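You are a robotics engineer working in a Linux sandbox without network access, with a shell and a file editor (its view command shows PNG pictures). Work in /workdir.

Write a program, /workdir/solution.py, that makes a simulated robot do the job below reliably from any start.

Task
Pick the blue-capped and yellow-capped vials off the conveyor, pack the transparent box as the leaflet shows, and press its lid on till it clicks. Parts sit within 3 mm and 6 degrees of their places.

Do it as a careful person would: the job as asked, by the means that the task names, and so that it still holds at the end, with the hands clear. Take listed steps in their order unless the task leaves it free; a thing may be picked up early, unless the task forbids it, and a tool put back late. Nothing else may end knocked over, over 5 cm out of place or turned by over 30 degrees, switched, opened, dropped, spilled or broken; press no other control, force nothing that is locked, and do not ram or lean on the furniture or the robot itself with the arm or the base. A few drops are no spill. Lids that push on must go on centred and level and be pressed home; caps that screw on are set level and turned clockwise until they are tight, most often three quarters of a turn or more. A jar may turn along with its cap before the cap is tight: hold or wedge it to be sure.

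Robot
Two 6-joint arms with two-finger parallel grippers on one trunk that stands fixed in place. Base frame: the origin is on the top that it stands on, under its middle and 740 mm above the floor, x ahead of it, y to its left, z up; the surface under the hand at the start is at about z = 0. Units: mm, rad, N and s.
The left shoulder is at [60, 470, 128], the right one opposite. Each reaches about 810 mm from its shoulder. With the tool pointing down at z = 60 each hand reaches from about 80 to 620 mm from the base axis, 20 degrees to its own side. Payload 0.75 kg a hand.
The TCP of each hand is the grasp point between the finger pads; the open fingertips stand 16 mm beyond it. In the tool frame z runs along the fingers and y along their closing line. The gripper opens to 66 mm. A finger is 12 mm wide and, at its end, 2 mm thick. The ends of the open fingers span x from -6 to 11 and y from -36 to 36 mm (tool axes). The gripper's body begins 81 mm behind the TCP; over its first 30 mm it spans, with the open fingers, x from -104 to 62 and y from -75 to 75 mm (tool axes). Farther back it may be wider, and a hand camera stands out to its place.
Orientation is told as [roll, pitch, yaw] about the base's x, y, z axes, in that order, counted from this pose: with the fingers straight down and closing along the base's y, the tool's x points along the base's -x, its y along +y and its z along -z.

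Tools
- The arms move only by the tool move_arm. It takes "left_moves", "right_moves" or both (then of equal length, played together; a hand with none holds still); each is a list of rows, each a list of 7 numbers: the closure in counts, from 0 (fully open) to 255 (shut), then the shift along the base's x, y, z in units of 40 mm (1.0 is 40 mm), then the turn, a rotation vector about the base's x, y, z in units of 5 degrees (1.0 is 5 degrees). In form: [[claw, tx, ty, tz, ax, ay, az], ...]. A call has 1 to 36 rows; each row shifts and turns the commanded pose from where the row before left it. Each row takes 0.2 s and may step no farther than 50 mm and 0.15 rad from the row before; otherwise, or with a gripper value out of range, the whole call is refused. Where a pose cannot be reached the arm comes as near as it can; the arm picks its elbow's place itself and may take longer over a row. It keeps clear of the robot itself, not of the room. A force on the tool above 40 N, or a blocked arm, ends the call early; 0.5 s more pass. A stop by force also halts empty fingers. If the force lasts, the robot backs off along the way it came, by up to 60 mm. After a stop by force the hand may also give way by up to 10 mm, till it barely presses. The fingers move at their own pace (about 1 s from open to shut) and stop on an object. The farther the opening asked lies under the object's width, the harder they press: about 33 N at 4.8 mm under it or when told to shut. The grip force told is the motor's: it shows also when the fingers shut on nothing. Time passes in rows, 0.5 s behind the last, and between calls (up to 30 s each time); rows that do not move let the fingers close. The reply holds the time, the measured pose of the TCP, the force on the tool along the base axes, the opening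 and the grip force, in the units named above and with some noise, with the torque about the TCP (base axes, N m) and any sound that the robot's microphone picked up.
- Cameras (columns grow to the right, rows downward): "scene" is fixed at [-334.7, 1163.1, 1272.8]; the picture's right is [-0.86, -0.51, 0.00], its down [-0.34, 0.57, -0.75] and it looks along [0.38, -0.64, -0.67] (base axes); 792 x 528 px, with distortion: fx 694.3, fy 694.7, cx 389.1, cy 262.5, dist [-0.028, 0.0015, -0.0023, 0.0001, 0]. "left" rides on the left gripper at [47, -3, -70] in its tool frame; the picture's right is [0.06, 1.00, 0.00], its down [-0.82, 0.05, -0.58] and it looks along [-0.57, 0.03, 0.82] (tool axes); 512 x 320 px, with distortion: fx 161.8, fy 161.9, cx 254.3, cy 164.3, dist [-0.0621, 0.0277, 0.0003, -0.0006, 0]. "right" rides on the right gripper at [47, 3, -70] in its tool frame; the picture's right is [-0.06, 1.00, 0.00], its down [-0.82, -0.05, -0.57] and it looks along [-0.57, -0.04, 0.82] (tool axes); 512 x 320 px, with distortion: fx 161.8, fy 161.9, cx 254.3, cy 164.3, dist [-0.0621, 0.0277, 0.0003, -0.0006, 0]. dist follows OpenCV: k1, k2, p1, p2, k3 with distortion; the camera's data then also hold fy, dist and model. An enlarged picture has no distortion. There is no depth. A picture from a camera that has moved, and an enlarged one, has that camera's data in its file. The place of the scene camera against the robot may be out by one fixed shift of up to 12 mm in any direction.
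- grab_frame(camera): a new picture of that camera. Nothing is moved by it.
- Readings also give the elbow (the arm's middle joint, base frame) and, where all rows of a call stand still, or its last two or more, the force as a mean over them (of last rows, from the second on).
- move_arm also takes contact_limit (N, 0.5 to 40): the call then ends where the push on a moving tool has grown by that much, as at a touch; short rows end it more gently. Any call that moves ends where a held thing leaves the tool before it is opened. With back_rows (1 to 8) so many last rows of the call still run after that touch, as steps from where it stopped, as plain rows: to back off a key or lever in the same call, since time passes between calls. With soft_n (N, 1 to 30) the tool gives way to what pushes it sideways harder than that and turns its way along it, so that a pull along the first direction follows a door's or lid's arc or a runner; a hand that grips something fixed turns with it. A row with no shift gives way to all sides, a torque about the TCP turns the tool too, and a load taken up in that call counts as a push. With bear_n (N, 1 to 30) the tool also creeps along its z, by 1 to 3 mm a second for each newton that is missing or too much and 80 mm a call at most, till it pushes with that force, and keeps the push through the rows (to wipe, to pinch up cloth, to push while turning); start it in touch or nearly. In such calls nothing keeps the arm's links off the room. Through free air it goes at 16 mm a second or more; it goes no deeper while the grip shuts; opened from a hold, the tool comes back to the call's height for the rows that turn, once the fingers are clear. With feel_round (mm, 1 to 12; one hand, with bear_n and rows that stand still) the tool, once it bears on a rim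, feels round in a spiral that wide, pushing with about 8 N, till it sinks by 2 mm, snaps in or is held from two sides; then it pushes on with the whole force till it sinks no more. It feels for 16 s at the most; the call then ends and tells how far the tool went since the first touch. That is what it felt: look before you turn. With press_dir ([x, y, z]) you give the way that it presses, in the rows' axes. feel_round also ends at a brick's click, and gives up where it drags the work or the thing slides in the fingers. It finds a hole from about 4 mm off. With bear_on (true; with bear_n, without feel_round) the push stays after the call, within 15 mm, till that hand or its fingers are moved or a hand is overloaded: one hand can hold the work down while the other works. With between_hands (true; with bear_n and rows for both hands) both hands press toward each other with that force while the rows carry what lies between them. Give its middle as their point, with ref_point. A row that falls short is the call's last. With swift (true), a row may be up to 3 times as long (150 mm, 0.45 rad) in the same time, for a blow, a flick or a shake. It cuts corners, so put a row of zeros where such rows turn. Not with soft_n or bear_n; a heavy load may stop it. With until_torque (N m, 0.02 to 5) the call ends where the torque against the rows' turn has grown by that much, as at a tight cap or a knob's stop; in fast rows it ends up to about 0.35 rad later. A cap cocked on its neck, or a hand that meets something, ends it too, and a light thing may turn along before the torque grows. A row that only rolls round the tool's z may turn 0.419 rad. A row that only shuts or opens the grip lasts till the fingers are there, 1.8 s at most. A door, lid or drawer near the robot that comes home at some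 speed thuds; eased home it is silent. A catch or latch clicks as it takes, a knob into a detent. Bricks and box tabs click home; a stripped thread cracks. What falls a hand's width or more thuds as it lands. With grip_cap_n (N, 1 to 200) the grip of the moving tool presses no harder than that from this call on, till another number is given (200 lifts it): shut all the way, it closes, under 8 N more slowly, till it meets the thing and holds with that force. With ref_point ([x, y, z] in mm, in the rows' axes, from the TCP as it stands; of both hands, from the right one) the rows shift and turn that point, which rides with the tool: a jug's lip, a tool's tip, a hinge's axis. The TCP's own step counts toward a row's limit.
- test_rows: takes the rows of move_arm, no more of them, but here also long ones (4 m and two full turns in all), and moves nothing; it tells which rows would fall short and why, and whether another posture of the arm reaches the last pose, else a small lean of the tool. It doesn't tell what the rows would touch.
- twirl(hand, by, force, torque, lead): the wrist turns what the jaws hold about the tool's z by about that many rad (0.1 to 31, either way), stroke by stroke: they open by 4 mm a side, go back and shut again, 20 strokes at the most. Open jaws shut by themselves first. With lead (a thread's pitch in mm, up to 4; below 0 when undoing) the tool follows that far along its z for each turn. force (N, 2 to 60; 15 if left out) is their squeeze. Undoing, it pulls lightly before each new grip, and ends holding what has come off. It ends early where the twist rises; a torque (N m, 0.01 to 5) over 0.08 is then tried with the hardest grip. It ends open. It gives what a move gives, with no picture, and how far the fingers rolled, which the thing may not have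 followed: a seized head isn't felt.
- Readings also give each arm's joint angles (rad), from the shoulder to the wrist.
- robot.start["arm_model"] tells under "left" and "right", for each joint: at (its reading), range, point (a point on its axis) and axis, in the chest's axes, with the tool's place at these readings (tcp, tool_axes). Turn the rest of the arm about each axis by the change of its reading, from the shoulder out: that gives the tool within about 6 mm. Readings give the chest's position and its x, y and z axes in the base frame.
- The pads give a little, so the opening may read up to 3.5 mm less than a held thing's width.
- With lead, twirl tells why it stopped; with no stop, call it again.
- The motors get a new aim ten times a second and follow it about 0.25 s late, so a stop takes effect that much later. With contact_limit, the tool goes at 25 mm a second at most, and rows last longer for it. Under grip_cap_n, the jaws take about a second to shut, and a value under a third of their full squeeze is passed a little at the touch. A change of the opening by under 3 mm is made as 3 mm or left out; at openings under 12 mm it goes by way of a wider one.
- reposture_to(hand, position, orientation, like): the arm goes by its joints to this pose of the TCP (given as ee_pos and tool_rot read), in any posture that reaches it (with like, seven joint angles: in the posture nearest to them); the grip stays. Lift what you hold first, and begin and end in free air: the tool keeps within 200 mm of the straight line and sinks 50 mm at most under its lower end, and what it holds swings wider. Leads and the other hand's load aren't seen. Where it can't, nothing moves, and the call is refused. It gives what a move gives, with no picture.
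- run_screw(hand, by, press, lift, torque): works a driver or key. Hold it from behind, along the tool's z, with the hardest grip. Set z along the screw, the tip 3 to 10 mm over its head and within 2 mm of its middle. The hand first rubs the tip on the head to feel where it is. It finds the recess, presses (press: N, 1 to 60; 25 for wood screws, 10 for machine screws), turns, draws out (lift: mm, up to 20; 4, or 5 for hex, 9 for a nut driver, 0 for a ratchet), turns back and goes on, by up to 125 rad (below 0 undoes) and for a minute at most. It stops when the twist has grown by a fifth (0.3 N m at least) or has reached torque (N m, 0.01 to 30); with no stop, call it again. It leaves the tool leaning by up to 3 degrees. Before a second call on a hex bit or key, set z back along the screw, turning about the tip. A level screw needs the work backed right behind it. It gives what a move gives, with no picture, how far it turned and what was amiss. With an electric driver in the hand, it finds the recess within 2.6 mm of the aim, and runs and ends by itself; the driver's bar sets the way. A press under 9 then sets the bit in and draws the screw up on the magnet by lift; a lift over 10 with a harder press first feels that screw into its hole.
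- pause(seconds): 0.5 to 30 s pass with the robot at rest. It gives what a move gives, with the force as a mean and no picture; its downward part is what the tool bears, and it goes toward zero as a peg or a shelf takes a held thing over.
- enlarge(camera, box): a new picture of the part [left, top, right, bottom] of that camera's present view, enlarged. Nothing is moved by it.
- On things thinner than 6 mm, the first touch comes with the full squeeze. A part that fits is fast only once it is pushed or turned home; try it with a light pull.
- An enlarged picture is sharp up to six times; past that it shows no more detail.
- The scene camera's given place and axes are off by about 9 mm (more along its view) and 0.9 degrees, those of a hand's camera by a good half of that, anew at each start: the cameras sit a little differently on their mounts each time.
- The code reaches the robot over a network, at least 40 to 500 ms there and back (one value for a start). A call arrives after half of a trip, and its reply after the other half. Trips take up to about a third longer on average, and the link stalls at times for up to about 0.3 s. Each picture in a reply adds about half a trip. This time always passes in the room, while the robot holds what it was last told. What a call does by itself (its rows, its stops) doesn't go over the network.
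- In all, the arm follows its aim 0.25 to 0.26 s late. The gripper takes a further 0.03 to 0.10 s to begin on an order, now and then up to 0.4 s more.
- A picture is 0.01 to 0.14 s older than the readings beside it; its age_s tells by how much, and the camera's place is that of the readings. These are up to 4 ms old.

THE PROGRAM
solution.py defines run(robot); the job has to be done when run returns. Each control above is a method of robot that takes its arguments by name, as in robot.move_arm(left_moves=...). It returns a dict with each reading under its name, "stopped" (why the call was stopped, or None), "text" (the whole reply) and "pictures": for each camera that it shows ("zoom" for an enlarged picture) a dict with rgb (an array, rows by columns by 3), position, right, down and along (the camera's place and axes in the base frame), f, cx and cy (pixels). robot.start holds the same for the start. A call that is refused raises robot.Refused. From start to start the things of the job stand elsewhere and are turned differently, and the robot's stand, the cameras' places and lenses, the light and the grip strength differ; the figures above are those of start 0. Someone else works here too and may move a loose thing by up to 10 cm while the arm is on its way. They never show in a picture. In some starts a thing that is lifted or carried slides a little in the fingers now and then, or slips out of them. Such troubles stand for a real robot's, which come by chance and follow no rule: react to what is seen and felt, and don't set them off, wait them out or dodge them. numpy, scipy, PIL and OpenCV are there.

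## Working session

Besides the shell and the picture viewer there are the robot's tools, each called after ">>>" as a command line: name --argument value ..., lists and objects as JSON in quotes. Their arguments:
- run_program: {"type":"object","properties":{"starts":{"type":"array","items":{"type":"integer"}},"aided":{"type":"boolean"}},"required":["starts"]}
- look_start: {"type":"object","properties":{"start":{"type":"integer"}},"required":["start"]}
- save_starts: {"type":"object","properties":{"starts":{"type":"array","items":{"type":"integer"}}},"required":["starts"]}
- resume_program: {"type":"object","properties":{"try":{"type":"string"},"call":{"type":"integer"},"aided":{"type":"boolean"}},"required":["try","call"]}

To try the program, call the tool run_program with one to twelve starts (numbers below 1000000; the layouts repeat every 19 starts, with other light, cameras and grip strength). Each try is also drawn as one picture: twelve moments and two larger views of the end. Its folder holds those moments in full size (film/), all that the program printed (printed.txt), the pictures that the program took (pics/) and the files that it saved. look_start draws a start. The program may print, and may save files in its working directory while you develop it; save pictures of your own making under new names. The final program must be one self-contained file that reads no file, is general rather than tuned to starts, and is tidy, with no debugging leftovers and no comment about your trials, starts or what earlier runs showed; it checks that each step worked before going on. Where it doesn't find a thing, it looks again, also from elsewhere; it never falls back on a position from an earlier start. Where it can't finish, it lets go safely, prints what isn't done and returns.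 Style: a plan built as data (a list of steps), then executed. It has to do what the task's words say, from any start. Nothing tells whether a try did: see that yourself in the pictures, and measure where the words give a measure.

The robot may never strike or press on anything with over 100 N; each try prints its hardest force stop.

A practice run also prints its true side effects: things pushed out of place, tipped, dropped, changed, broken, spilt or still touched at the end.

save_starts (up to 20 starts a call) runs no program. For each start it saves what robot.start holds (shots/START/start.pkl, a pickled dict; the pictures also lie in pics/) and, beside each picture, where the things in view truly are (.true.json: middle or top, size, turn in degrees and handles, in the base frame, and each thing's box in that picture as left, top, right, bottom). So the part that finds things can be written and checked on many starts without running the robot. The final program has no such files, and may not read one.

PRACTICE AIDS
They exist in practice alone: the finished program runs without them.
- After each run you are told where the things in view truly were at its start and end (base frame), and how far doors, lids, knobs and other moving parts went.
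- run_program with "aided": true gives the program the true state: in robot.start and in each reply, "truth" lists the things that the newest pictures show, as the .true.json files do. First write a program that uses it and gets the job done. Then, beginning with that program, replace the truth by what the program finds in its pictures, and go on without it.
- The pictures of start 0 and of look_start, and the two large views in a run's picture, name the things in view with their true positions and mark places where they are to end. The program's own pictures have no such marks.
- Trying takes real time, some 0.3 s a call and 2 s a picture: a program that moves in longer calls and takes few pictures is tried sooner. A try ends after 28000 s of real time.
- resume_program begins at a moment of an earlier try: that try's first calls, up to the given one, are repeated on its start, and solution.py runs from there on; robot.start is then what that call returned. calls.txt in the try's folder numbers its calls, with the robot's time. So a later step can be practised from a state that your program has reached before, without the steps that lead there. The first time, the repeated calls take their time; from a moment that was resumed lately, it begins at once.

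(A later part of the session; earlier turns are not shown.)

```bash
cd /workdir && python st.py 032 q | head -80; awk 'length>120' src/*.py | wc -l; wc -l src/*.py
```

```text
== 032_start12
== 032_start208
 321 l b c1.2 L10 | 0.6 (x0.4 y0.1 h36.6 s-10 r-0.2 1.00) w22.5 H1.7 0.6 kept 0.9 0.3 0.9 <1.1@7> 1.3 <1.2@0>
== 032_start320
 419 r l c4.4 L25 | (x-0.5 y0.0 h23.1 s-25 r-0.1 0.84) w13.4 1.2 0.5 1.1[z+5] <NO 1.1@6> 0.2[z+8] 2.3[z-4] 1.5 0.3 0.2[z+3] <0.2@4> 0.3[z+3] 0.8[z+3] 0.7 <0.5@2> snap
== 032_start331
== 032_start333
  30 l i c0.5 L5 | (x-1.8 y-0.3 h29.8 s-5 r-0.2 0.98) w28.8 1.5 1.0 0.8 0.9 1.7[z+5] <1.7@55> 2.2[z+14] 2.0[z+10] 1.4[z+10] 1.8[z+10] 0.8[z+10] 1.7[z+11] <NO 1.7@11> (x-2.2 y-0.4 h29.7 s-2 r-0.6 1.00) 1.0 0.6 0.8 <1.4@48> 3.0 1.2 1.1 1.1 1.1 0.9 <1.1@-0>
 385 l b c1.2 L15 | 0.5 (x0.8 y0.1 h36.5 s-15 r0.1 0.83) w22.5 (x0.7 y0.1 h38.6 s-15 r0.1 0.82) kept 1.4 (x0.8 y0.1 h38.5 s-15 r0.1 0.79) H1.7 0.3 1.2 (x0.8 y0.1 h38.5 s-15 r0.1 0.76) <1.4@8> 0.7 (x0.9 y0.1 h38.4 s-15 r0.0 0.63) <1.2@2>
== 032_start349
  30 l i c0.8 L5 | (x-0.4 y-0.1 h28.6 s-5 r-0.2 0.99) w30.0 0.6 1.3 0.4 0.9[z+3] <0.9@52> 1.9[z+12] 0.6[z+10] 1.0[z+10] 1.7[z+11] 1.8[z+11] 1.2[z+10] <NO 1.2@11> 1.4 0.9 1.5 1.5 2.1 <2.4@47> 3.0[z+4] 2.1 2.0 1.8 1.6 1.3 <1.5@1>
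 366 r b c2.5 L20 | (x-0.5 y0.3 h43.3 s-20 r-0.1 0.97) w20.4 kept 0.7 kept 0.1 0.9 (x-0.2 y0.3 h42.9 s-20 r-0.4 0.67) <0.8@7> 0.3 <1.0@1>
== 032_start352
  30 l i c0.5 L5 | (x-0.4 y0.1 h28.8 s-5 r-0.0 0.96) w28.9 1.1 1.0[z+3] 2.0 0.7 0.6 (x-0.4 y0.1 h28.5 s-8 r0.6 0.85) <NO 1.1@49> 1.6 0.6 0.8[z+8] <NO 0.8@57> 0.1 0.9 1.0 0.3 0.6 <0.4@52> 1.4[z+6] 0.9 0.5 <0.7@2>
== 032_start371
 390 r d c1.1 L15 | (x-0.5 y0.3 h31.3 s-15 r-0.3 1.00) w17.9 H2.5 1.5 kept 0.7 0.9 0.7 0.5 <0.7@11> 0.8 <1.0@1>
== 032_start378
 421 r l c5.4 L35 | (x-0.0 y0.4 h24.4 s-35 r-0.0 0.93) w13.2 1.2 0.8 1.1[z+5] 2.1[z+6] 0.7[z+4] <NO 0.7@5> 1.7[z+7] 0.5[z+5] 1.6[z+6] <NO 1.6@7> 2.4 1.2[z+12] 1.3 0.8 1.5[z+5] <NO 1.5@6> 1.1[z+8] 0.4[z+8] 0.9[z+6] <NO 0.9@7> 1.2[z+9] 0.5[z+4] 1.1[z+4] <NO 1.1@5> 0.9[z+10] 0.7[z+4] 0.4 1.0 <1.2@3> 1.1 1.1 1.2[z+3] 1.3 1.3 1.2 <1.2@3> snap
== 032_start388
 291 r b c2.4 L20 | (x-0.7 y0.2 h43.0 s-20 r-0.6 0.99) w20.4 H2.3 1.0 kept 0.8 0.7 0.7 1.2 <1.0@8> 0.9 (x-0.7 y0.2 h43.0 s-20 r-0.8 0.62) <0.8@0>
 415 r l c2.9 L15 | 0.2 (x0.2 y0.1 h21.1 s-15 r-0.1 0.88) w13.3 1.3 0.6 0.6[z+7] <NO 0.6@8> 0.9 0.8 1.1 0.8 1.6 <1.5@3> 1.4 <1.3@1> snap
== 032_start391
 398 l d c2.5 L20 | 1.1 (x1.2 y0.2 h30.9 s-21 r0.1 1.00) w18.1 H3.2 2.4 kept 0.4 1.1 <0.9@10> 0.8 <1.0@1>
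== 032_start398
transfers 180 blocked 11
0
   23 src/00_head.py
   76 src/10_geometry.py
  241 src/20_arm.py
  239 src/30_vision.py
  212 src/40_parts.py
  285 src/50_bench.py
  252 src/60_hands.py
  186 src/70_job.py
   44 src/90_plan.py
 1558 total
```

```bash
cd /workdir && cat src/00_head.py src/10_geometry.py src/20_arm.py
```

```text
"""Packs the sample vial box: insert, yellow vials, blue vials, desiccant, lid.

The arms' readings are off by several degrees, so each arm first calibrates itself on the
white insert and goes on refining that with every later look.  Each part is measured just
before it is gripped, again in the fingers over its place, and once more after release.
Lengths are in mm and angles in rad; poses are 4 x 4 matrices in the base frame.
"""
from collections import namedtuple
from dataclasses import dataclass

import cv2
import numpy as np
from scipy.ndimage import map_coordinates
from scipy.optimize import least_squares, linear_sum_assignment
from scipy.spatial.transform import Rotation

DEG = np.pi / 180
X, Y, Z = np.eye(3)


class Trouble(Exception):
    """A step did not work out."""


# ---------------------------------------------------------------- geometry

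def turn(vector):
    return cv2.Rodrigues(np.array(vector, float))[0]


def frame(position=(0, 0, 0), rotation=np.eye(3)):
    pose = np.eye(4)
    pose[:3, :3], pose[:3, 3] = rotation, position
    return pose


def flat(x, y, z, yaw=0.0):
    return frame((x, y, z), turn(Z * yaw))


def twist(vector):
    return frame(vector[:3], turn(vector[3:]))


def untwist(pose):
    return np.concatenate([pose[..., :3, 3], Rotation.from_matrix(pose[..., :3, :3]).as_rotvec()], -1)


def inv(pose):
    return np.linalg.inv(pose)


def carry(pose, points):
    return np.asarray(points, float) @ np.swapaxes(pose[..., :3, :3], -1, -2) + (
        pose[..., None, :3, 3] if pose.ndim > 2 else pose[:3, 3])


def shifted(pose, shift):
    return frame(shift) @ pose


def gap(start, goal):
    """Shift and rotation vector, in base axes, that lead from one pose to the other."""
    rotation = goal[..., :3, :3] @ np.swapaxes(start[..., :3, :3], -1, -2)
    return np.concatenate([goal[..., :3, 3] - start[..., :3, 3], Rotation.from_matrix(rotation).as_rotvec()], -1)


def wrap(angle, period=2 * np.pi):
    return (angle + period / 2) % period - period / 2


def heading(pose):
    return np.arctan2(pose[1, 0], pose[0, 0])


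def tilt(pose):
    return np.arccos(np.clip(pose[2, 2], -1, 1))


def norm(vector):
    return np.linalg.norm(vector, axis=-1)


def spokes(angles):
    angles = np.asarray(angles, float)
    return np.stack([np.cos(angles), np.sin(angles), np.zeros_like(angles)], -1)


DOWN = np.diag([-1.0, 1.0, -1.0])


def attitude(yaw, lean=0.0, roll=0.0):
    """Tool axes: fingers down, their tips swung by lean towards the direction yaw."""
    return turn(Z * yaw) @ turn(-Y * lean) @ turn(X * roll) @ DOWN


def tool_yaw(pose):
    return np.arctan2(-pose[..., 0, 1], pose[..., 1, 1])


# ---------------------------------------------------------------- arms

JOINTS = [0, 1, 3, 4, 5, 6]
PLAY = np.array([0.12, 0.75, 0.4, 0.1, 0.15, 0.1]) * DEG     # how far friction lets each joint trail
WRIST = np.array([0.0, 0.0, -200.0])                         # in the tool frame
FULL_OPENING = 66.0
TIP = 16.0                                                   # the fingertips lie this far beyond the TCP
PINCH = frame((2.5, 0.0, TIP - 7))                           # amid the part of the pads that grips
# Spread of an arm's unknowns: joint offsets, camera mount, give under gravity, footing on the bench.
SPREAD = np.r_[np.full(6, 2 * DEG), 4, 4, 7, np.full(3, 0.6 * DEG), np.full(4, 0.3 * DEG / 300),
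               2, 2, 2, 0.5 * DEG, 0.5 * DEG]


def finger_span(z):
    """A finger's lowest and highest tool x, and its thickness, at tool z."""
    back = np.clip(TIP - z, 0, None)
    return -2 - 0.42 * back, 9.5 + 0.24 * back, np.minimum(2 + 0.36 * back, 24)


def camera_pose(picture):
    axes = np.array([picture['right'], picture['down'], picture['along']]).T
    return frame(picture['position'], Rotation.from_matrix(axes).as_matrix())


class Arm:
    """One arm: its calibrated kinematics and moves that allow for the joints' friction."""

    def __init__(self, robot, side):
        self.robot, self.side = robot, side
        start, model = robot.start, robot.start['arm_model'][side]
        chest = frame(start['chest position'])
        points = carry(chest, np.array(model['point'])[JOINTS])
        axes = np.array(model['axis'])[JOINTS]
        self.screws = np.zeros((6, 4, 4))
        for screw, point, axis in zip(self.screws, points, axes / norm(axes)[:, None]):
            screw[:3, :3] = np.cross(np.eye(3), axis)
            screw[:3, 3] = np.cross(point, axis)
        self.rest = np.array(model['at'])[JOINTS]
        self.limits = np.array(model['range'])[JOINTS]
        self.limits[[2, 4], 0] = 0.12           # neither the elbow nor the wrist is to be straightened
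        self.rest_tool = chest @ frame(model['tcp'], Rotation.from_matrix(np.array(model['tool_axes']).T).as_matrix())
        self.shoulder = points[1]
        self.sign = np.sign(self.shoulder[1])
        self.errors = np.zeros(len(SPREAD))
        self.lead = np.zeros(6)                 # how far each joint's aim lies ahead of the joint
        self.claw = 0.0
        self.calibrated = False
        self.heard = ''
        self.load = None                        # the thing in the fingers, with its pose in the tool frame
        self.read(start)
        self.mount = inv(self.reading) @ camera_pose(start['pictures'][side])
        self.mountings = [np.c_[np.diag([10, 0.4, 0.4, 0.4]), [10, 0, 0, 0]]]
        self.wide = View(start['pictures'][side], self)

    def forward(self, angles):
        pose = np.eye(4)
        for screw, angle in zip(self.screws, np.moveaxis(angles - self.rest, -1, 0)):
            angle = np.asarray(angle)[..., None, None]
            pose = pose @ (np.eye(4) + np.sin(angle) * screw + (1 - np.cos(angle)) * (screw @ screw))
        return pose @ self.rest_tool

    def levers(self, angles):
        """How much the hand rises per radian of the four joints that bear its weight."""
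        nudged = self.forward(angles[..., None, :] + np.vstack([np.zeros(6), np.eye(6)[1:5] * 1e-4]))
        heights = nudged[..., 2, 3] + nudged[..., 2, 2] * WRIST[2] / 2
        return (heights[..., 1:] - heights[..., :1]) / 1e-4

    def tool_at(self, angles, errors=None, levers=None):
        """Where the tool truly is when the motors read these angles."""
        errors = self.errors if errors is None else errors
        true = angles + errors[:6]
        true[..., 1:5] -= errors[12:16] * (self.levers(angles) if levers is None else levers)
        foot = self.shoulder * [1, 1, 0]
        return frame(foot + errors[16:19], turn([*errors[19:21], 0])) @ frame(-foot) @ self.forward(true)

    def lens(self, errors=None):
        """The camera's pose in the tool frame."""
        return self.mount @ twist((self.errors if errors is None else errors)[6:12])

    @property
    def tool(self):
        return self.tool_at(self.angles)

    @staticmethod
    def rates(model, angles):
        """A model's pose at these angles and its Jacobian."""
        poses = model(angles + np.vstack([np.zeros(6), np.eye(6) * 1e-5]))
        return poses[0], gap(poses[:1], poses[1:]).T / 1e-5

    def solve(self, model, goal, angles, rounds=6):
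        scale = np.r_[1, 1, 1, 200, 200, 200][:, None]
        for _ in range(rounds):
            pose, rates = self.rates(model, angles)
            rates, miss = rates * scale, gap(pose, goal) * scale[:, 0]
            if norm(miss) < 1e-3:
                break
            angles = angles + np.linalg.solve(rates.T @ rates + 20 * np.eye(6), rates.T @ miss)
        return angles

    def blend(self, angles, pose):
        """The joint angles that best agree with noisy readings of themselves and of the tool's pose."""
        model, rates = self.rates(self.forward, angles)
        weights = 1 / np.repeat([0.12, 0.05 * DEG], 3)
        rates, miss = rates * weights[:, None], gap(model, pose) * weights
        return angles + np.linalg.solve(rates.T @ rates + np.eye(6) / (0.04 * DEG) ** 2, rates.T @ miss)

    def read(self, reply):
        key = self.side + '_'
        rotation = Rotation.from_euler('xyz', reply[key + 'tool_rot']).as_matrix() @ DOWN
        self.reading = frame(reply[key + 'ee_pos'], rotation)
        self.angles = self.blend(np.array(reply[key + 'joint angles'])[JOINTS], self.reading)
        self.width = reply[key + 'gripper_width']
        self.force = np.array(reply[key + 'ft_force'])
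        self.heard += str(reply.get('heard') or '')

    def read_camera(self, told):
        """Takes a picture's pose as a newer reading.  How far out the camera sits, and the one
        shift by which these poses are off, are worked out from all pictures so far."""
        usual = np.array([47.25, -2.8 * self.sign, -70.0])
        self.mountings.append(np.c_[self.reading[:3, :3] @ usual, np.eye(3), (told - self.reading)[:3, 3]])
        rows = np.vstack(self.mountings)
        scale, *shift = np.linalg.lstsq(rows[:, :4], rows[:, 4], rcond=None)[0]
        self.mount[:3, 3] = scale * usual
        angles = self.solve(self.forward, inv(frame(shift)) @ told @ inv(self.mount), self.angles)
        self.lead, self.angles = self.lead + self.angles - angles, angles

    def bearing(self, point):
        return np.arctan2(point[1] - self.shoulder[1], point[0] - self.shoulder[0])

    def route(self, start, goal, pace):
        """Poses from start to goal on an arc round the shoulder that does not wind up the wrist."""
        def polar(pose):
            offset, bearing, yaw = pose[:3, 3] - self.shoulder, self.bearing(pose[:3, 3]), tool_yaw(pose)
            lean = untwist(frame(rotation=turn(-Z * yaw) @ pose[:3, :3] @ DOWN))[3:]
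            return np.r_[bearing, norm(offset[:2]), offset[2], wrap(yaw - bearing), lean]

        def poses(count):
            return np.array([frame(self.shoulder + radius * spokes(bearing) + height * Z,
                                   turn(Z * (bearing + yaw)) @ turn(lean) @ DOWN)
                             for bearing, radius, height, yaw, *lean in np.linspace(*ends, count + 1)])

        ends = polar(start), polar(goal)
        coarse = poses(8)
        steps = gap(coarse[:-1], coarse[1:])
        longest = max(norm(steps[:, :3]).max() / pace, norm(steps[:, 3:]).max() / min(0.12, pace / 100))
        return poses(max(1, int(np.ceil(8 * longest))))

    def send(self, steps, **options):
        """Plays steps (shift and rotation vector each); returns why the arm stopped, or None."""
        rows = [[self.claw, *map(float, step[:3] / 40), *map(float, step[3:] / (5 * DEG))] for step in steps]
        for first in range(0, len(rows), 36):
            reply = self.robot.move_arm(**{self.side + '_moves': rows[first:first + 36]}, **options)
            self.read(reply)
            if reply['stopped']:
                return reply['stopped']
        return None

    def follow(self, trail, touching=False):
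        """Takes the joints through these angles, aiming each past them by its play."""
        aims, lead, resting = [self.angles + self.lead], np.clip(self.lead, -PLAY, PLAY), self.angles
        for angles in trail:
            moving = np.abs(angles - resting) > 0.02 * DEG
            lead = np.where(moving, np.sign(angles - resting) * PLAY, lead)
            if len(aims) == 1:
                aims.append(resting + lead)
            aims.append(angles + lead)
            resting = np.where(moving, angles, resting)
        poses, before, steps = self.forward(np.array(aims)), self.angles, []
        for step in gap(poses[:-1], poses[1:]):
            count = int(max(norm(step[:3]) / 48, norm(step[3:]) / 0.145)) + 1
            steps += [step / count] * count
        stopped = self.send([*steps, np.zeros(6)])
        if stopped:
            self.lead = np.zeros(6)
            raise Trouble(f'the {self.side} arm was {stopped.split(";")[0]}')
        self.lead = aims[-1] - self.angles
        if not touching:
            self.lead = np.where(np.abs(self.angles - before) > 0.3 * DEG, lead, np.clip(self.lead, -PLAY, PLAY))

    def trail(self, goals, pace):
        """The joint angles on the way through these true poses, or None if the arm cannot take it."""
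        trail, start = [self.angles], self.tool
        for goal in goals:
            for pose in self.route(start, goal, pace)[1:]:
                angles = self.solve(self.tool_at, pose, trail[-1], 4)
                beyond = np.abs(angles - self.limits.mean(1)) - np.ptp(self.limits, axis=1) / 2 + 0.02
                if (beyond > 0).any() or np.abs(angles - trail[-1]).max() > 0.6:
                    return None
                trail.append(angles)
            trail.append(trail[-1])
            start = goal
        return trail[1:-1]

    def move(self, *goals, pace=36.0, touching=False):
        trail = self.trail(goals, pace)
        if trail is None:
            raise Trouble(f'the {self.side} arm cannot reach there')
        self.follow(trail, touching)

    def pull_up(self, height, pace=14.0):
        """Straight up if the joints allow it, else as straight as they do."""
        trail = self.trail([shifted(self.tool, Z * height)], pace)
        if trail is None:
            self.send([np.r_[Z * pace, 0, 0, 0]] * int(height / pace + 1))
        else:
            self.follow(trail)

    def nudge(self, goal, point, pace=4.0, touching=False):
        """A small exact move of a point of the tool.  The shoulder has too much play to turn
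        back by a little, so the tool tilts slightly instead."""
        pose, rates = self.rates(lambda angles: self.tool_at(angles) @ frame(point), self.angles)
        miss = gap(pose, goal @ frame(point))
        step = np.linalg.solve(rates, miss)
        if step[1] * self.lead[1] < 0.5 * abs(step[1]) * PLAY[1] and abs(step[1]) < 0.5 * DEG:
            weights = np.array([10, 10, 2, 2 / DEG, 2 / DEG, 10 / DEG])
            others = [0, 2, 3, 4, 5]
            step = np.zeros(6)
            step[others] = np.linalg.lstsq(rates[:, others] * weights[:, None], miss * weights, rcond=None)[0]
        count = int(max(norm(miss[:3]) / pace, norm(miss[3:]) / (2 * DEG))) + 1
        self.follow(self.angles + np.linspace(0, 1, count + 1)[1:, None] * step, touching)

    def set_opening(self, width):
        """Sets the opening that the next move will ask for."""
        self.claw = float(np.clip(255 * (1 - width / FULL_OPENING), 0, 255))

    def grip(self, width):
        """Opens or shuts the fingers and waits till they rest."""
        self.set_opening(width)
        for _ in range(4):
            before = self.width
            self.send(np.zeros((3, 6)))
            if abs(self.width - width) < 0.6 or abs(self.width - before) < 0.3:
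                break


def astride(yaw, lean, height, setback):
    """The tool pose astride an upright axis at the origin, with the fingertips down to this height."""
    axes = attitude(yaw, lean)
    corners = np.array([[x, 0, TIP] for x in finger_span(TIP)[:2]]) - PINCH[:3, 3]
    return frame(Z * (height - (corners @ axes[2]).min()) - setback * spokes(yaw), axes) @ inv(PINCH)
```

```bash
cd /workdir && cat src/30_vision.py src/40_parts.py
```

```text
# ---------------------------------------------------------------- vision

CLEAR_VIEW = np.array([-np.sin(7 * DEG), 0, np.cos(7 * DEG)])    # tool axes: amid what the fingers leave free
GLARE = 0.6                                                      # about so many pixels blur spreads a white face

# Points on a thing's edges: the edge's direction, the direction in which the picture's layer
# falls off, the layer (see View.layer) and, for thin bright lines rather than steps, their width.
Edges = namedtuple('Edges', 'points along falling layer width')
Fit = namedtuple('Fit', 'pose covariance share count')
Post = namedtuple('Post', 'pose radius height')


class View:
    """A picture and the camera that took it."""

    def __init__(self, picture, arm):
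        self.rgb = np.asarray(picture['rgb'], np.float32)
        self.focal = np.array([picture['f'], picture.get('fy', picture['f'])])
        self.centre = np.array([picture['cx'], picture['cy']])
        self.dist = picture.get('dist', np.zeros(5))
        arm.read_camera(camera_pose(picture))
        self.arm, self.angles, self.opening, self.layers = arm, arm.angles, arm.width, {}

    @property
    def pose(self):
        return self.arm.tool_at(self.angles) @ self.arm.lens()

    def pixels(self, points):
        """Pixels of points given in the camera's frame."""
        depth = np.maximum(points[..., 2], 1e-3)
        x, y = np.clip(points[..., 0] / depth, -3, 3), np.clip(points[..., 1] / depth, -3, 3)
        k1, k2, p1, p2, k3 = self.dist
        r2 = x * x + y * y
        radial = 1 + r2 * (k1 + r2 * (k2 + r2 * k3))
        return self.centre + self.focal * np.stack([x * radial + 2 * p1 * x * y + p2 * (r2 + 2 * x * x),
                                                    y * radial + 2 * p2 * x * y + p1 * (r2 + 2 * y * y)], -1)

    def shows(self, points):
        """Which of these points (camera frame) are in the picture and not behind the fingers."""
        pixels = self.pixels(points)
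        shown = (points[..., 2] > 20) & np.all((pixels > 3) & (pixels < np.array(self.rgb.shape[1::-1]) - 4), -1)
        lens, margin = self.arm.lens(), 2.5
        rays = points @ lens[:3, :3].T
        for z in np.linspace(-45, TIP + margin, 12):
            part = (z - lens[2, 3]) / np.maximum(rays[..., 2], 1e-3)
            x, y = lens[0, 3] + part * rays[..., 0], lens[1, 3] + part * rays[..., 1]
            shown &= ~((part < 1) & (x < finger_span(z)[1] + margin) & (np.abs(y) > self.opening / 2 - margin))
        return shown

    def layer(self, name):
        if name not in self.layers:
            self.layers[name] = self.make_layer(name)
        return self.layers[name]

    def sample(self, name, pixels):
        return map_coordinates(self.layer(name), [pixels[..., 1], pixels[..., 0]], order=1, mode='nearest')

    def make_layer(self, name):
        red, green, blue = cv2.split(cv2.GaussianBlur(self.rgb, (0, 0), 0.6))
        grey = (red + green + blue) / 3
        if name == 'grey':
            return grey
        if name == 'bluer':
            return blue - red
        if name == 'redder':
            return red - blue
        if name in ('lines', 'blue lines'):
            source = grey if name == 'lines' else blue - red
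            return np.minimum(cv2.morphologyEx(source, cv2.MORPH_TOPHAT, np.ones((5, 5), np.uint8)), 20) / 20
        tints = {'blue': np.minimum(green - red, blue - green) * 1.5,
                 'yellow': np.minimum(green, red) - blue - np.maximum(red - green, 0),
                 'orange': np.minimum(red - green, 1.5 * (green - blue)) * 1.5 - np.maximum(green - blue, 0) * 0.5,
                 'red': red - green - 1.5 * np.abs(green - blue)}
        return np.clip(tints[name] / (grey + 30) * 2.5 - 0.25, 0, 1)

    def plan(self, name, middle, reach, height, cell):
        """A layer as it would lie on a level plane (rows along y), and where the picture shows it."""
        ticks = np.arange(-round(reach / cell), round(reach / cell) + 1) * cell
        x, y = np.meshgrid(middle[0] + ticks, middle[1] + ticks)
        points = carry(inv(self.pose), np.stack([x, y, np.full_like(x, height)], -1))
        pixels = self.pixels(points).astype(np.float32)
        return cv2.remap(self.layer(name), pixels, None, cv2.INTER_LINEAR), self.shows(points)


def edges(points, along, falling, layer, width=0.0):
    points = np.reshape(points, (-1, 3))
    return Edges(points, np.broadcast_to(along, points.shape), np.broadcast_to(falling, points.shape),
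                 np.full(len(points), layer, 'U8'), np.full(len(points), width))


def joined(*groups):
    return Edges(*(np.concatenate(field) for field in zip(*groups)))


def arc(middle, radius, angles, layer, falling):
    """Part of a level circle; falling is +1 outward, -1 inward, or a direction."""
    out = spokes(angles)
    return edges(middle + radius * out, np.cross(Z, out), out * falling if np.isscalar(falling) else falling, layer)


def rectangle(length, breadth, height, layer, width=0.0, count=36):
    """A level rectangle of these half sizes; the layer falls off outward."""
    run = np.linspace(-0.93, 0.93, count)[:, None]
    return joined(*(edges(out * far * side + along * run * half + Z * height, along, out * side, layer, width)
                    for out, far, along, half in ((X, length, Y, breadth), (Y, breadth, X, length))
                    for side in (-1, 1)))


def behind(posts, eye, points):
    """Which points are hidden from the eye by one of these cylinders."""
    hidden = np.zeros(len(points), bool)
    for pose, radius, height in posts:
        start, ends = carry(inv(pose), eye), carry(inv(pose), points)
        rays = ends - start
        fall = np.minimum(rays[:, 2], -1e-6)
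        enter, leave = np.clip((height - start[2]) / fall, 0, 1), np.clip(-start[2] / fall, 0, 1)
        part = np.clip(-(rays[:, :2] @ start[:2]) / (norm(rays[:, :2]) ** 2 + 1e-9), enter, leave)
        hidden |= (leave > enter + 1e-4) & (norm(start[:2] + part[:, None] * rays[:, :2]) < radius)
    return hidden


def trace(view, pose, outline, reach):
    """Looks across each edge, within reach pixels; gives the pixels found, their normals, and where it found any."""
    points = carry(pose, outline.points)
    pixels = view.pixels(points)
    along = view.pixels(carry(pose, outline.points + 0.1 * outline.along)) - pixels
    along /= norm(along)[:, None] + 1e-9
    across = along[:, ::-1] * [1, -1]
    across *= np.where(np.sum(across * (view.pixels(carry(pose, outline.points + 0.1 * outline.falling)) - pixels), 1)
                       < 0, -1, 1)[:, None]
    offsets = np.arange(-reach, reach + 0.01, 0.25)
    span = np.where(outline.width > 0, np.maximum(1.8, outline.width * view.focal[0] / points[:, 2]), 0.75)

    def profile(shift):
        values = np.zeros((len(points), len(offsets)))
        for name in set(outline.layer):
            rows = outline.layer == name
            spots = pixels[rows, None] + (offsets + shift[rows, None])[..., None] * across[rows, None]
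            for slide in (-1, 0, 1):
                values[rows] += view.sample(name, spots + slide * along[rows, None]) / 3
        return values

    inside, outside = profile(-span), profile(span)
    strength = inside - outside
    if outline.width.any():
        middle = (profile(-span / 4) + profile(span / 4)) / 2
        strength = np.where(outline.width[:, None] > 0, middle - np.maximum(inside, outside), strength)
    best = np.argmax(strength * (1 - 0.3 * (offsets / reach) ** 2), 1)
    peak = strength[np.arange(len(best)), best]
    weights = np.clip(strength - 0.6 * peak[:, None], 0, None) * (np.abs(offsets - offsets[best, None]) < 2.1) + 1e-9
    found = (peak > np.where(outline.width > 0, 3, 6)) & (best > 0) & (best < len(offsets) - 1)
    return pixels + across * (weights @ offsets / weights.sum(1))[:, None], across, found


def reaches(view, pose, distance):
    """How many pixels to search, round by round, for a thing that may be this far from a pose."""
    pixels = distance * view.focal[0] / norm(view.pose[:3, 3] - pose[:3, 3])
    return [max(3, pixels), max(3, 0.55 * pixels), 3, 2, 2]


def fit(view, outline, guess, doubt, searches, pivot=None, posts=()):
    """Fits a thing's edges, and the glare round white faces, to the picture.  outline(eye) gives the edges seen from
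    a point in the thing's frame; doubt is the guess's spread as a twist about pivot (the camera if left out)."""
    camera = view.pose
    pivot = np.eye(4) if pivot is None else inv(camera) @ pivot
    local, change = inv(pivot) @ inv(camera) @ guess, np.zeros(7)
    doubt = np.r_[np.repeat(doubt, 6 // len(doubt)) * np.repeat([1, DEG], 3), GLARE]
    probes = np.vstack([np.zeros(7), np.diag(doubt * 1e-3)])
    for reach in searches:
        pose = pivot @ twist(change[:6]) @ local
        seen = outline(inv(pose)[:3, 3])
        points = carry(pose, seen.points)
        shown = view.shows(points) & ~behind(posts, camera[:3, 3], carry(camera, points))
        if shown.sum() < 10:
            return Fit(guess, np.diag(doubt[:6] ** 2), 0.0, 0)
        seen = Edges(*(field[shown] for field in seen))
        pixels, across, found = trace(view, pose, seen, reach)
        slack, white = max(0.35, reach / 7), (seen.layer == 'grey') & (seen.width == 0)
        for _ in range(4):
            trials = change + probes
            poses = np.array([pivot @ twist(trial[:6]) @ local for trial in trials])
            misses = np.sum((view.pixels(carry(poses, seen.points)) - pixels) * across, -1) + trials[:, 6:] * white
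            rates = (misses[1:] - misses[0]).T * 1e3
            weights = found / (1 + (misses[0] / slack) ** 2) / (3 * slack) ** 2
            information = rates.T @ (rates * weights[:, None]) + np.eye(7)
            change -= doubt * np.linalg.solve(information, rates.T @ (weights * misses[0]) + change / doubt)
    good = found & (np.abs(misses[0]) < 0.8)
    covariance = np.linalg.inv(information) * np.outer(doubt, doubt)
    return Fit(camera @ pivot @ twist(change[:6]) @ local, covariance[:6, :6], good.mean(), int(good.sum()))


def shove(view, outline, guess, reach, posts=()):
    """Of the poses within reach of a guess on its own level, the one whose edges show best."""
    camera = view.pose
    seen = outline(carry(inv(guess), camera[:3, 3]))
    points = carry(guess, seen.points)
    shown = view.shows(carry(inv(camera), points)) & ~behind(posts, camera[:3, 3], points)
    shifts = ring(0, reach, 0.4)
    points, falling = points[shown] + shifts[:, None], seen.falling[shown] @ guess[:3, :3].T
    bright, dark = (view.sample('grey', view.pixels(carry(inv(camera), points + side * falling)))
                    for side in (-0.6, 0.6))
    score = np.clip((bright - dark) / (bright + dark + 1), -0.03, 0.2).sum(1)
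    return shifted(guess, shifts[np.argmax(score * (1 - 0.2 * (norm(shifts) / reach) ** 2))])


def match(layers, middle, cell, yaws, scales=(1.0,), count=3):
    """Slides a pattern over plans; layers are (plan, points, weight).  Gives the best (score, x, y, yaw, scale)."""
    best, which = np.full(layers[0][0].shape, -np.inf), np.zeros(layers[0][0].shape, int)
    options = [(yaw, scale) for yaw in yaws for scale in scales]
    for index, (yaw, scale) in enumerate(options):
        score = 0
        for plan, points, weight in layers:
            cells = np.round(points @ turn(Z * yaw).T * scale / cell).astype(int)[:, :2]
            half = np.abs(cells).max()
            kernel = np.zeros((2 * half + 1,) * 2, np.float32)
            np.add.at(kernel, (cells[:, 1] + half, cells[:, 0] + half), weight / len(cells))
            score = score + cv2.filter2D(np.float32(plan), -1, kernel, borderType=cv2.BORDER_CONSTANT)
        which[score > best], best = index, np.maximum(best, score)
    nearby = cv2.dilate(np.float32(best), np.ones((int(24 / cell) | 1,) * 2, np.uint8))
    peaks = sorted(zip(*np.nonzero(best >= nearby - 1e-7)), key=lambda at: -best[at])[:count]
    ticks = (np.arange(len(best)) - len(best) // 2) * cell
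    return [(best[row, column], middle[0] + ticks[column], middle[1] + ticks[row], *options[which[row, column]])
            for row, column in peaks]


def patch(length, breadth, step):
    x, y = np.meshgrid(np.arange(-length, length + 0.01, step), np.arange(-breadth, breadth + 0.01, step))
    return np.stack([x.ravel(), y.ravel(), np.zeros(x.size)], -1)


def border(length, breadth):
    return np.array([(length * x, breadth * y, 0) for run in np.linspace(-1, 1, 16) for side in (-1, 1)
                     for x, y in ((run, side), (side, run))])


def ring(inner, outer, step):
    points = patch(np.ceil(outer / step) * step, np.ceil(outer / step) * step, step)
    return points[(norm(points) >= inner) & (norm(points) <= outer)]


# ---------------------------------------------------------------- the parts: their shapes and how they are found

Block = namedtuple('Block', 'pose length breadth radius top')      # an upright prism with rounded corners
ROUND = np.linspace(0, 2 * np.pi, 24, endpoint=False)
BELT = 50.0                                                        # height of the conveyor


def level(pose):
    return flat(*pose[:3, 3], heading(pose))


def pick_out(outline, keep):
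    return Edges(*(field[keep] for field in outline))


class Part:
    """A sort of thing.  Its frame lies amid its foot; lengths and breadths are half sizes.  It is gripped where
    it has its width, in one of its grips (how low the fingertips go, and how far short of its middle they stay),
    and goes as deep as its sink into its seat."""
    yaws = ROUND                # the tool's yaws, from the part's length, at which it can be gripped
    turns = (0.0, np.pi)        # the turns that leave it the same
    doubt = (8, 8, 3, 1, 1, 3)  # how well spot() places it, in mm and degrees
    least = 60                  # so many points of its outline must be found
    lean, zoom = 0.0, 1.0       # the best lean of the tool, and the best enlargement of pictures, at close quarters
    cant = 8 * DEG              # how much it may tilt on its way into its seat
    bite, drop = 4.5, 5.0       # so deep it must be to count as in, and from so high it may be left to settle
    play = 3.0                  # so near the middle of its seat it is set down
    margin = 14.0               # how much wider than the part the fingers open to take it

    def locate(self, view, middle, reach, floor=0.0, posts=()):
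        """Good fits of such parts round a point, best first."""
        fits = [fit(view, self.outline, guess, self.doubt, reaches(view, guess, 6), guess, posts)
                for guess in self.spot(view, middle, reach, floor)]
        return sorted((found for found in fits if self.trusts(found)), key=lambda found: -found.count)

    def trusts(self, found):
        return found.share > 0.7 and found.count >= self.least

    def turned_like(self, pose, other):
        """Of the poses that look the same as this one, the nearest to the other."""
        alike = [pose @ flat(0, 0, 0, turned) for turned in self.turns]
        return min(alike, key=lambda pose: abs(wrap(heading(pose) - heading(other))))


class Insert(Part):
    name, length, breadth, slab, height = 'insert', 111.35, 66.35, 19.0, 38.0
    width, grips, sink = 30.0, [(22, 0)], 58.0
    cant, bite, drop, play = 3 * DEG, 2.5, 10.0, 0.6
    holes = np.array([[along, across, 0.0] for across in (0, -41, 41) for along in (-86, -45, 45, 86)])
    hull = border(length, breadth)

    def openings(self, eye, angles=np.linspace(0, 2 * np.pi, 48, endpoint=False), *more):
        top = joined(*(arc(hole + Z * self.slab, 12.9, angles, 'grey', -1) for hole in self.holes), *more)
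        hidden = behind([Post(np.eye(4), self.width / 2 + 1, self.height + 1)], eye, top.points)
        return joined(pick_out(top, ~hidden), arc(Z * self.height, 10.7, angles, 'grey', -1))

    def outline(self, eye):
        return self.openings(eye, ROUND, rectangle(self.length, self.breadth, self.slab, 'grey'))

    def blocks(self, pose):
        return [Block(level(pose), self.length, self.breadth, 0, pose[2, 3] + self.slab),
                Block(level(pose), 0, 0, self.width / 2, pose[2, 3] + self.height)]

    def spot(self, view, middle, reach, floor, yaws=np.arange(0, 180, 6) * DEG):
        """Likely poses: a bright slab with dark holes."""
        plan, shown = view.plan('grey', middle, reach + 130, floor + self.slab, 4.0)
        plan = np.log(np.clip(plan, 60, 255)) * shown
        plan -= cv2.GaussianBlur(plan, (0, 0), 4) / (cv2.GaussianBlur(np.float32(shown), (0, 0), 4) + 1e-3)
        plan = np.clip(plan, -0.15, 0.15) / 0.15 * shown
        slab = patch(108, 64, 4)
        nearest = norm(slab[:, None] - self.holes).min(1)
        layers = [(plan, slab[nearest < 10], -1.0), (plan, slab[(nearest > 15) & (nearest < 24)], 1.0)]
        eye = view.pose[:3, 3]
        return [frame(eye + (np.array([x, y, floor + self.slab]) - eye) / scale - Z * self.slab, turn(Z * yaw))
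                for score, x, y, yaw, scale in match(layers, middle, 4.0, yaws, (0.92, 1.0, 1.08)) if score > 0.35]

    def locate(self, view, middle, reach, floor=0.0, posts=()):
        """As for any part, but it also works with a camera that is not yet calibrated."""
        fits = [fit(view, self.outline, guess, (15, 5), reaches(view, guess, 10), guess, posts)
                for guess in self.spot(view, middle, reach, floor)]
        good = [found for found in fits if found.share > 0.85 and found.count > 120 and tilt(found.pose) < 12 * DEG]
        return sorted(good, key=lambda found: -found.count)


class Box(Part):
    name, length, breadth, floor, height = 'box', 116.0, 71.0, 4.0, 62.0
    rim, foot = (114.5, 69.5, 62.0), (112.8, 67.9, 4.4)            # the bright lines along its edges

    def mouth(self, eye):
        return rectangle(*self.rim, 'grey', 3.0)

    def outline(self, eye):
        foot = rectangle(*self.foot, 'grey', 2.5)
        return joined(self.mouth(eye), pick_out(foot, np.sum((eye - foot.points) * foot.falling, 1) < -10))

    def blocks(self, pose):
        return [Block(level(pose) @ frame(out * side * (far - 1.5)), *size, 0, self.height) for side in (-1, 1)
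                for out, far, size in ((X, self.length, (1.5, self.breadth)), (Y, self.breadth, (self.length, 1.5)))]

    def spot(self, view, middle, reach, floor):
        """Likely poses: two bright rectangles, one above the other, between four black corner blocks."""
        rim = np.multiply(*view.plan('lines', middle, reach + 150, self.rim[2], 3.0))
        foot = np.multiply(*view.plan('lines', middle, reach + 150, self.foot[2], 3.0))
        grey, shown = view.plan('grey', middle, reach + 150, 8.0, 3.0)
        dark = np.clip(1 - grey / np.median(grey[shown]), -0.1, 0.4) / 0.4 * shown if shown.any() else 0 * grey
        corners = np.vstack([(points + place) * [i, j, 0] for i in (-1, 1) for j in (-1, 1)
                             for points, place in ((patch(3, 12, 3), (124, 62, 0)), (patch(9, 3, 3), (104, 79, 0)))])
        sides = rectangle(124, 79, 0, '').points
        layers = [(rim, rectangle(*self.rim, '').points, 1.0), (foot, rectangle(*self.foot, '').points, 1.0),
                  (foot, patch(100, 55, 5), -1.0), (dark, corners, 0.7),
                  (dark, sides[(np.abs(sides[:, 0]) < 80) | (np.abs(sides[:, 1]) < 35)], -0.7)]
        return [flat(x, y, floor, yaw) for _, x, y, yaw, _ in match(layers, middle, 3.0, np.arange(0, 180, 2) * DEG)]


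class Lid(Part):
    name, length, breadth, plate, height = 'lid', 116.0, 71.0, 10.4, 31.0
    width, grips, sink = 14.0, [(14, 0)], 6.0
    yaws = ROUND[[0, 12]]
    least, lean = 30, 20 * DEG
    cant, bite, drop = 2 * DEG, 1.5, 4.5
    rim, handle = (114.7, 69.3, 8.2), (27.5, 6.7, 30.4)            # the blue line round it, and its blue bar
    hull = border(length, breadth)

    def outline(self, eye):
        top, foot = (rectangle(*size, 'bluer', count=14) for size in (self.handle, (27.0, 6.0, self.plate)))
        facing = np.sum((eye - top.points) * top.falling, 1) > 0
        return joined(rectangle(*self.rim, 'bluer', 2.5), pick_out(top, ~facing), pick_out(foot, facing))

    def blocks(self, pose):
        return [Block(level(pose), self.length, self.breadth, 0, pose[2, 3] + self.plate),
                Block(level(pose), *self.handle[:2], 0, pose[2, 3] + self.height)]

    def spot(self, view, middle, reach, floor):
        """Likely poses: a blue bar in the middle of a blue rectangle."""
        bar = np.multiply(*view.plan('blue', middle, reach + 140, floor + self.height - 3, 3.0))
        rim = np.multiply(*view.plan('blue lines', middle, reach + 140, floor + self.rim[2], 3.0))
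        layers = [(bar, patch(21, 3, 3), 1.0), (bar, ring(45, 60, 3), -2.0),
                  (rim, rectangle(*self.rim, '').points, 1.5), (rim, ring(40, 60, 3), -1.5)]
        return [flat(x, y, floor, yaw) for score, x, y, yaw, _ in match(layers, middle, 3.0, np.arange(0, 180, 2) * DEG)
                if score > 0.6]


class Round(Part):
    """A small cylinder with a coloured top."""
    turns = ROUND
    doubt = (4, 4, 2, 0.7, 0.7, 0.01)
    least = 30
    lean, zoom = 12 * DEG, 2.0

    def __init__(self, name, colour):
        self.name, self.colour = name, colour
        self.layer = 'bluer' if colour == 'blue' else 'redder'
        self.hull = self.width / 2 * spokes(ROUND[::3])

    def trusts(self, found):
        return found.share > 0.5 and found.count >= self.least

    def sides(self, eye):
        """The angles round the axis that face the eye, those that do not, and the two between them."""
        towards = np.arctan2(eye[1], eye[0])
        half = np.arccos(min(1.0, self.width / 2 / (norm(eye[:2]) + 1e-9)))
        angles = np.linspace(-np.pi, np.pi, 72, endpoint=False)
        return (towards + angles[np.abs(angles) < half - 0.1], towards + angles[np.abs(angles) >= half],
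                [towards - half, towards + half] if half > 0 else [])

    def blocks(self, pose):
        return [Block(level(pose), 0, 0, self.width / 2, pose[2, 3] + self.height)]

    def spot(self, view, middle, reach, floor):
        """Likely places: discs of its colour at the height of its top."""
        plan = np.multiply(*view.plan(self.colour, middle, reach + 25, floor + self.height - 1, 2.0))
        layers = [(plan, ring(0, self.width / 2 - 2.5, 2), 1.0), (plan, ring(16, 20, 2), -0.7)]
        return [flat(x, y, floor) for score, x, y, _, _ in match(layers, middle, 2.0, [0.0], count=12)
                if score > 0.4 and np.abs(np.subtract((x, y), middle[:2])).max() <= reach]


class Vial(Round):
    height, width, grips, sink = 48.0, 24.0, [(29, 0), (32, 0), (35, 0)], 16.0

    def outline(self, eye):
        """The cap, and the band of the same colour on the label."""
        near, far, _ = self.sides(eye)
        cap = joined(arc(Z * 47.6, 11.25, far, self.layer, 1), arc(Z * 43.4, 11.25, near, self.layer, 1))
        band = joined(arc(Z * 28.2, 12.0, near, self.layer, Z), arc(Z * 22.9, 12.0, near, self.layer, -Z))
        return joined(cap, pick_out(band, ~behind([Post(frame(Z * 39), 12.7, 9)], eye, band.points)))


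class Canister(Round):
    height, width, grips, sink = 32.0, 19.4, [(24, 0), (21.5, 3.5)], 20.0
    margin = 9.0

    def outline(self, eye):
        near, far, between = self.sides(eye)
        axis = np.linspace(3, 29, 14)[:, None] * Z
        flanks = [edges(axis + self.width / 2 * out, Z, out, self.layer) for out in spokes(between)]
        return joined(arc(Z * 31.3, 9.65, far, self.layer, 1), arc(Z * 1.3, 9.55, near, self.layer, 1), *flanks)


INSERT, BOX, LID, DESICCANT = Insert(), Box(), Lid(), Canister('desiccant', 'orange')
YELLOW, BLUE, RED = VIALS = [Vial(f'{colour}-capped vial', colour) for colour in ('yellow', 'blue', 'red')]


@dataclass(eq=False)
class Thing:
    kind: Part
    pose: np.ndarray

    @property
    def place(self):
        return self.pose[:3, 3]
```

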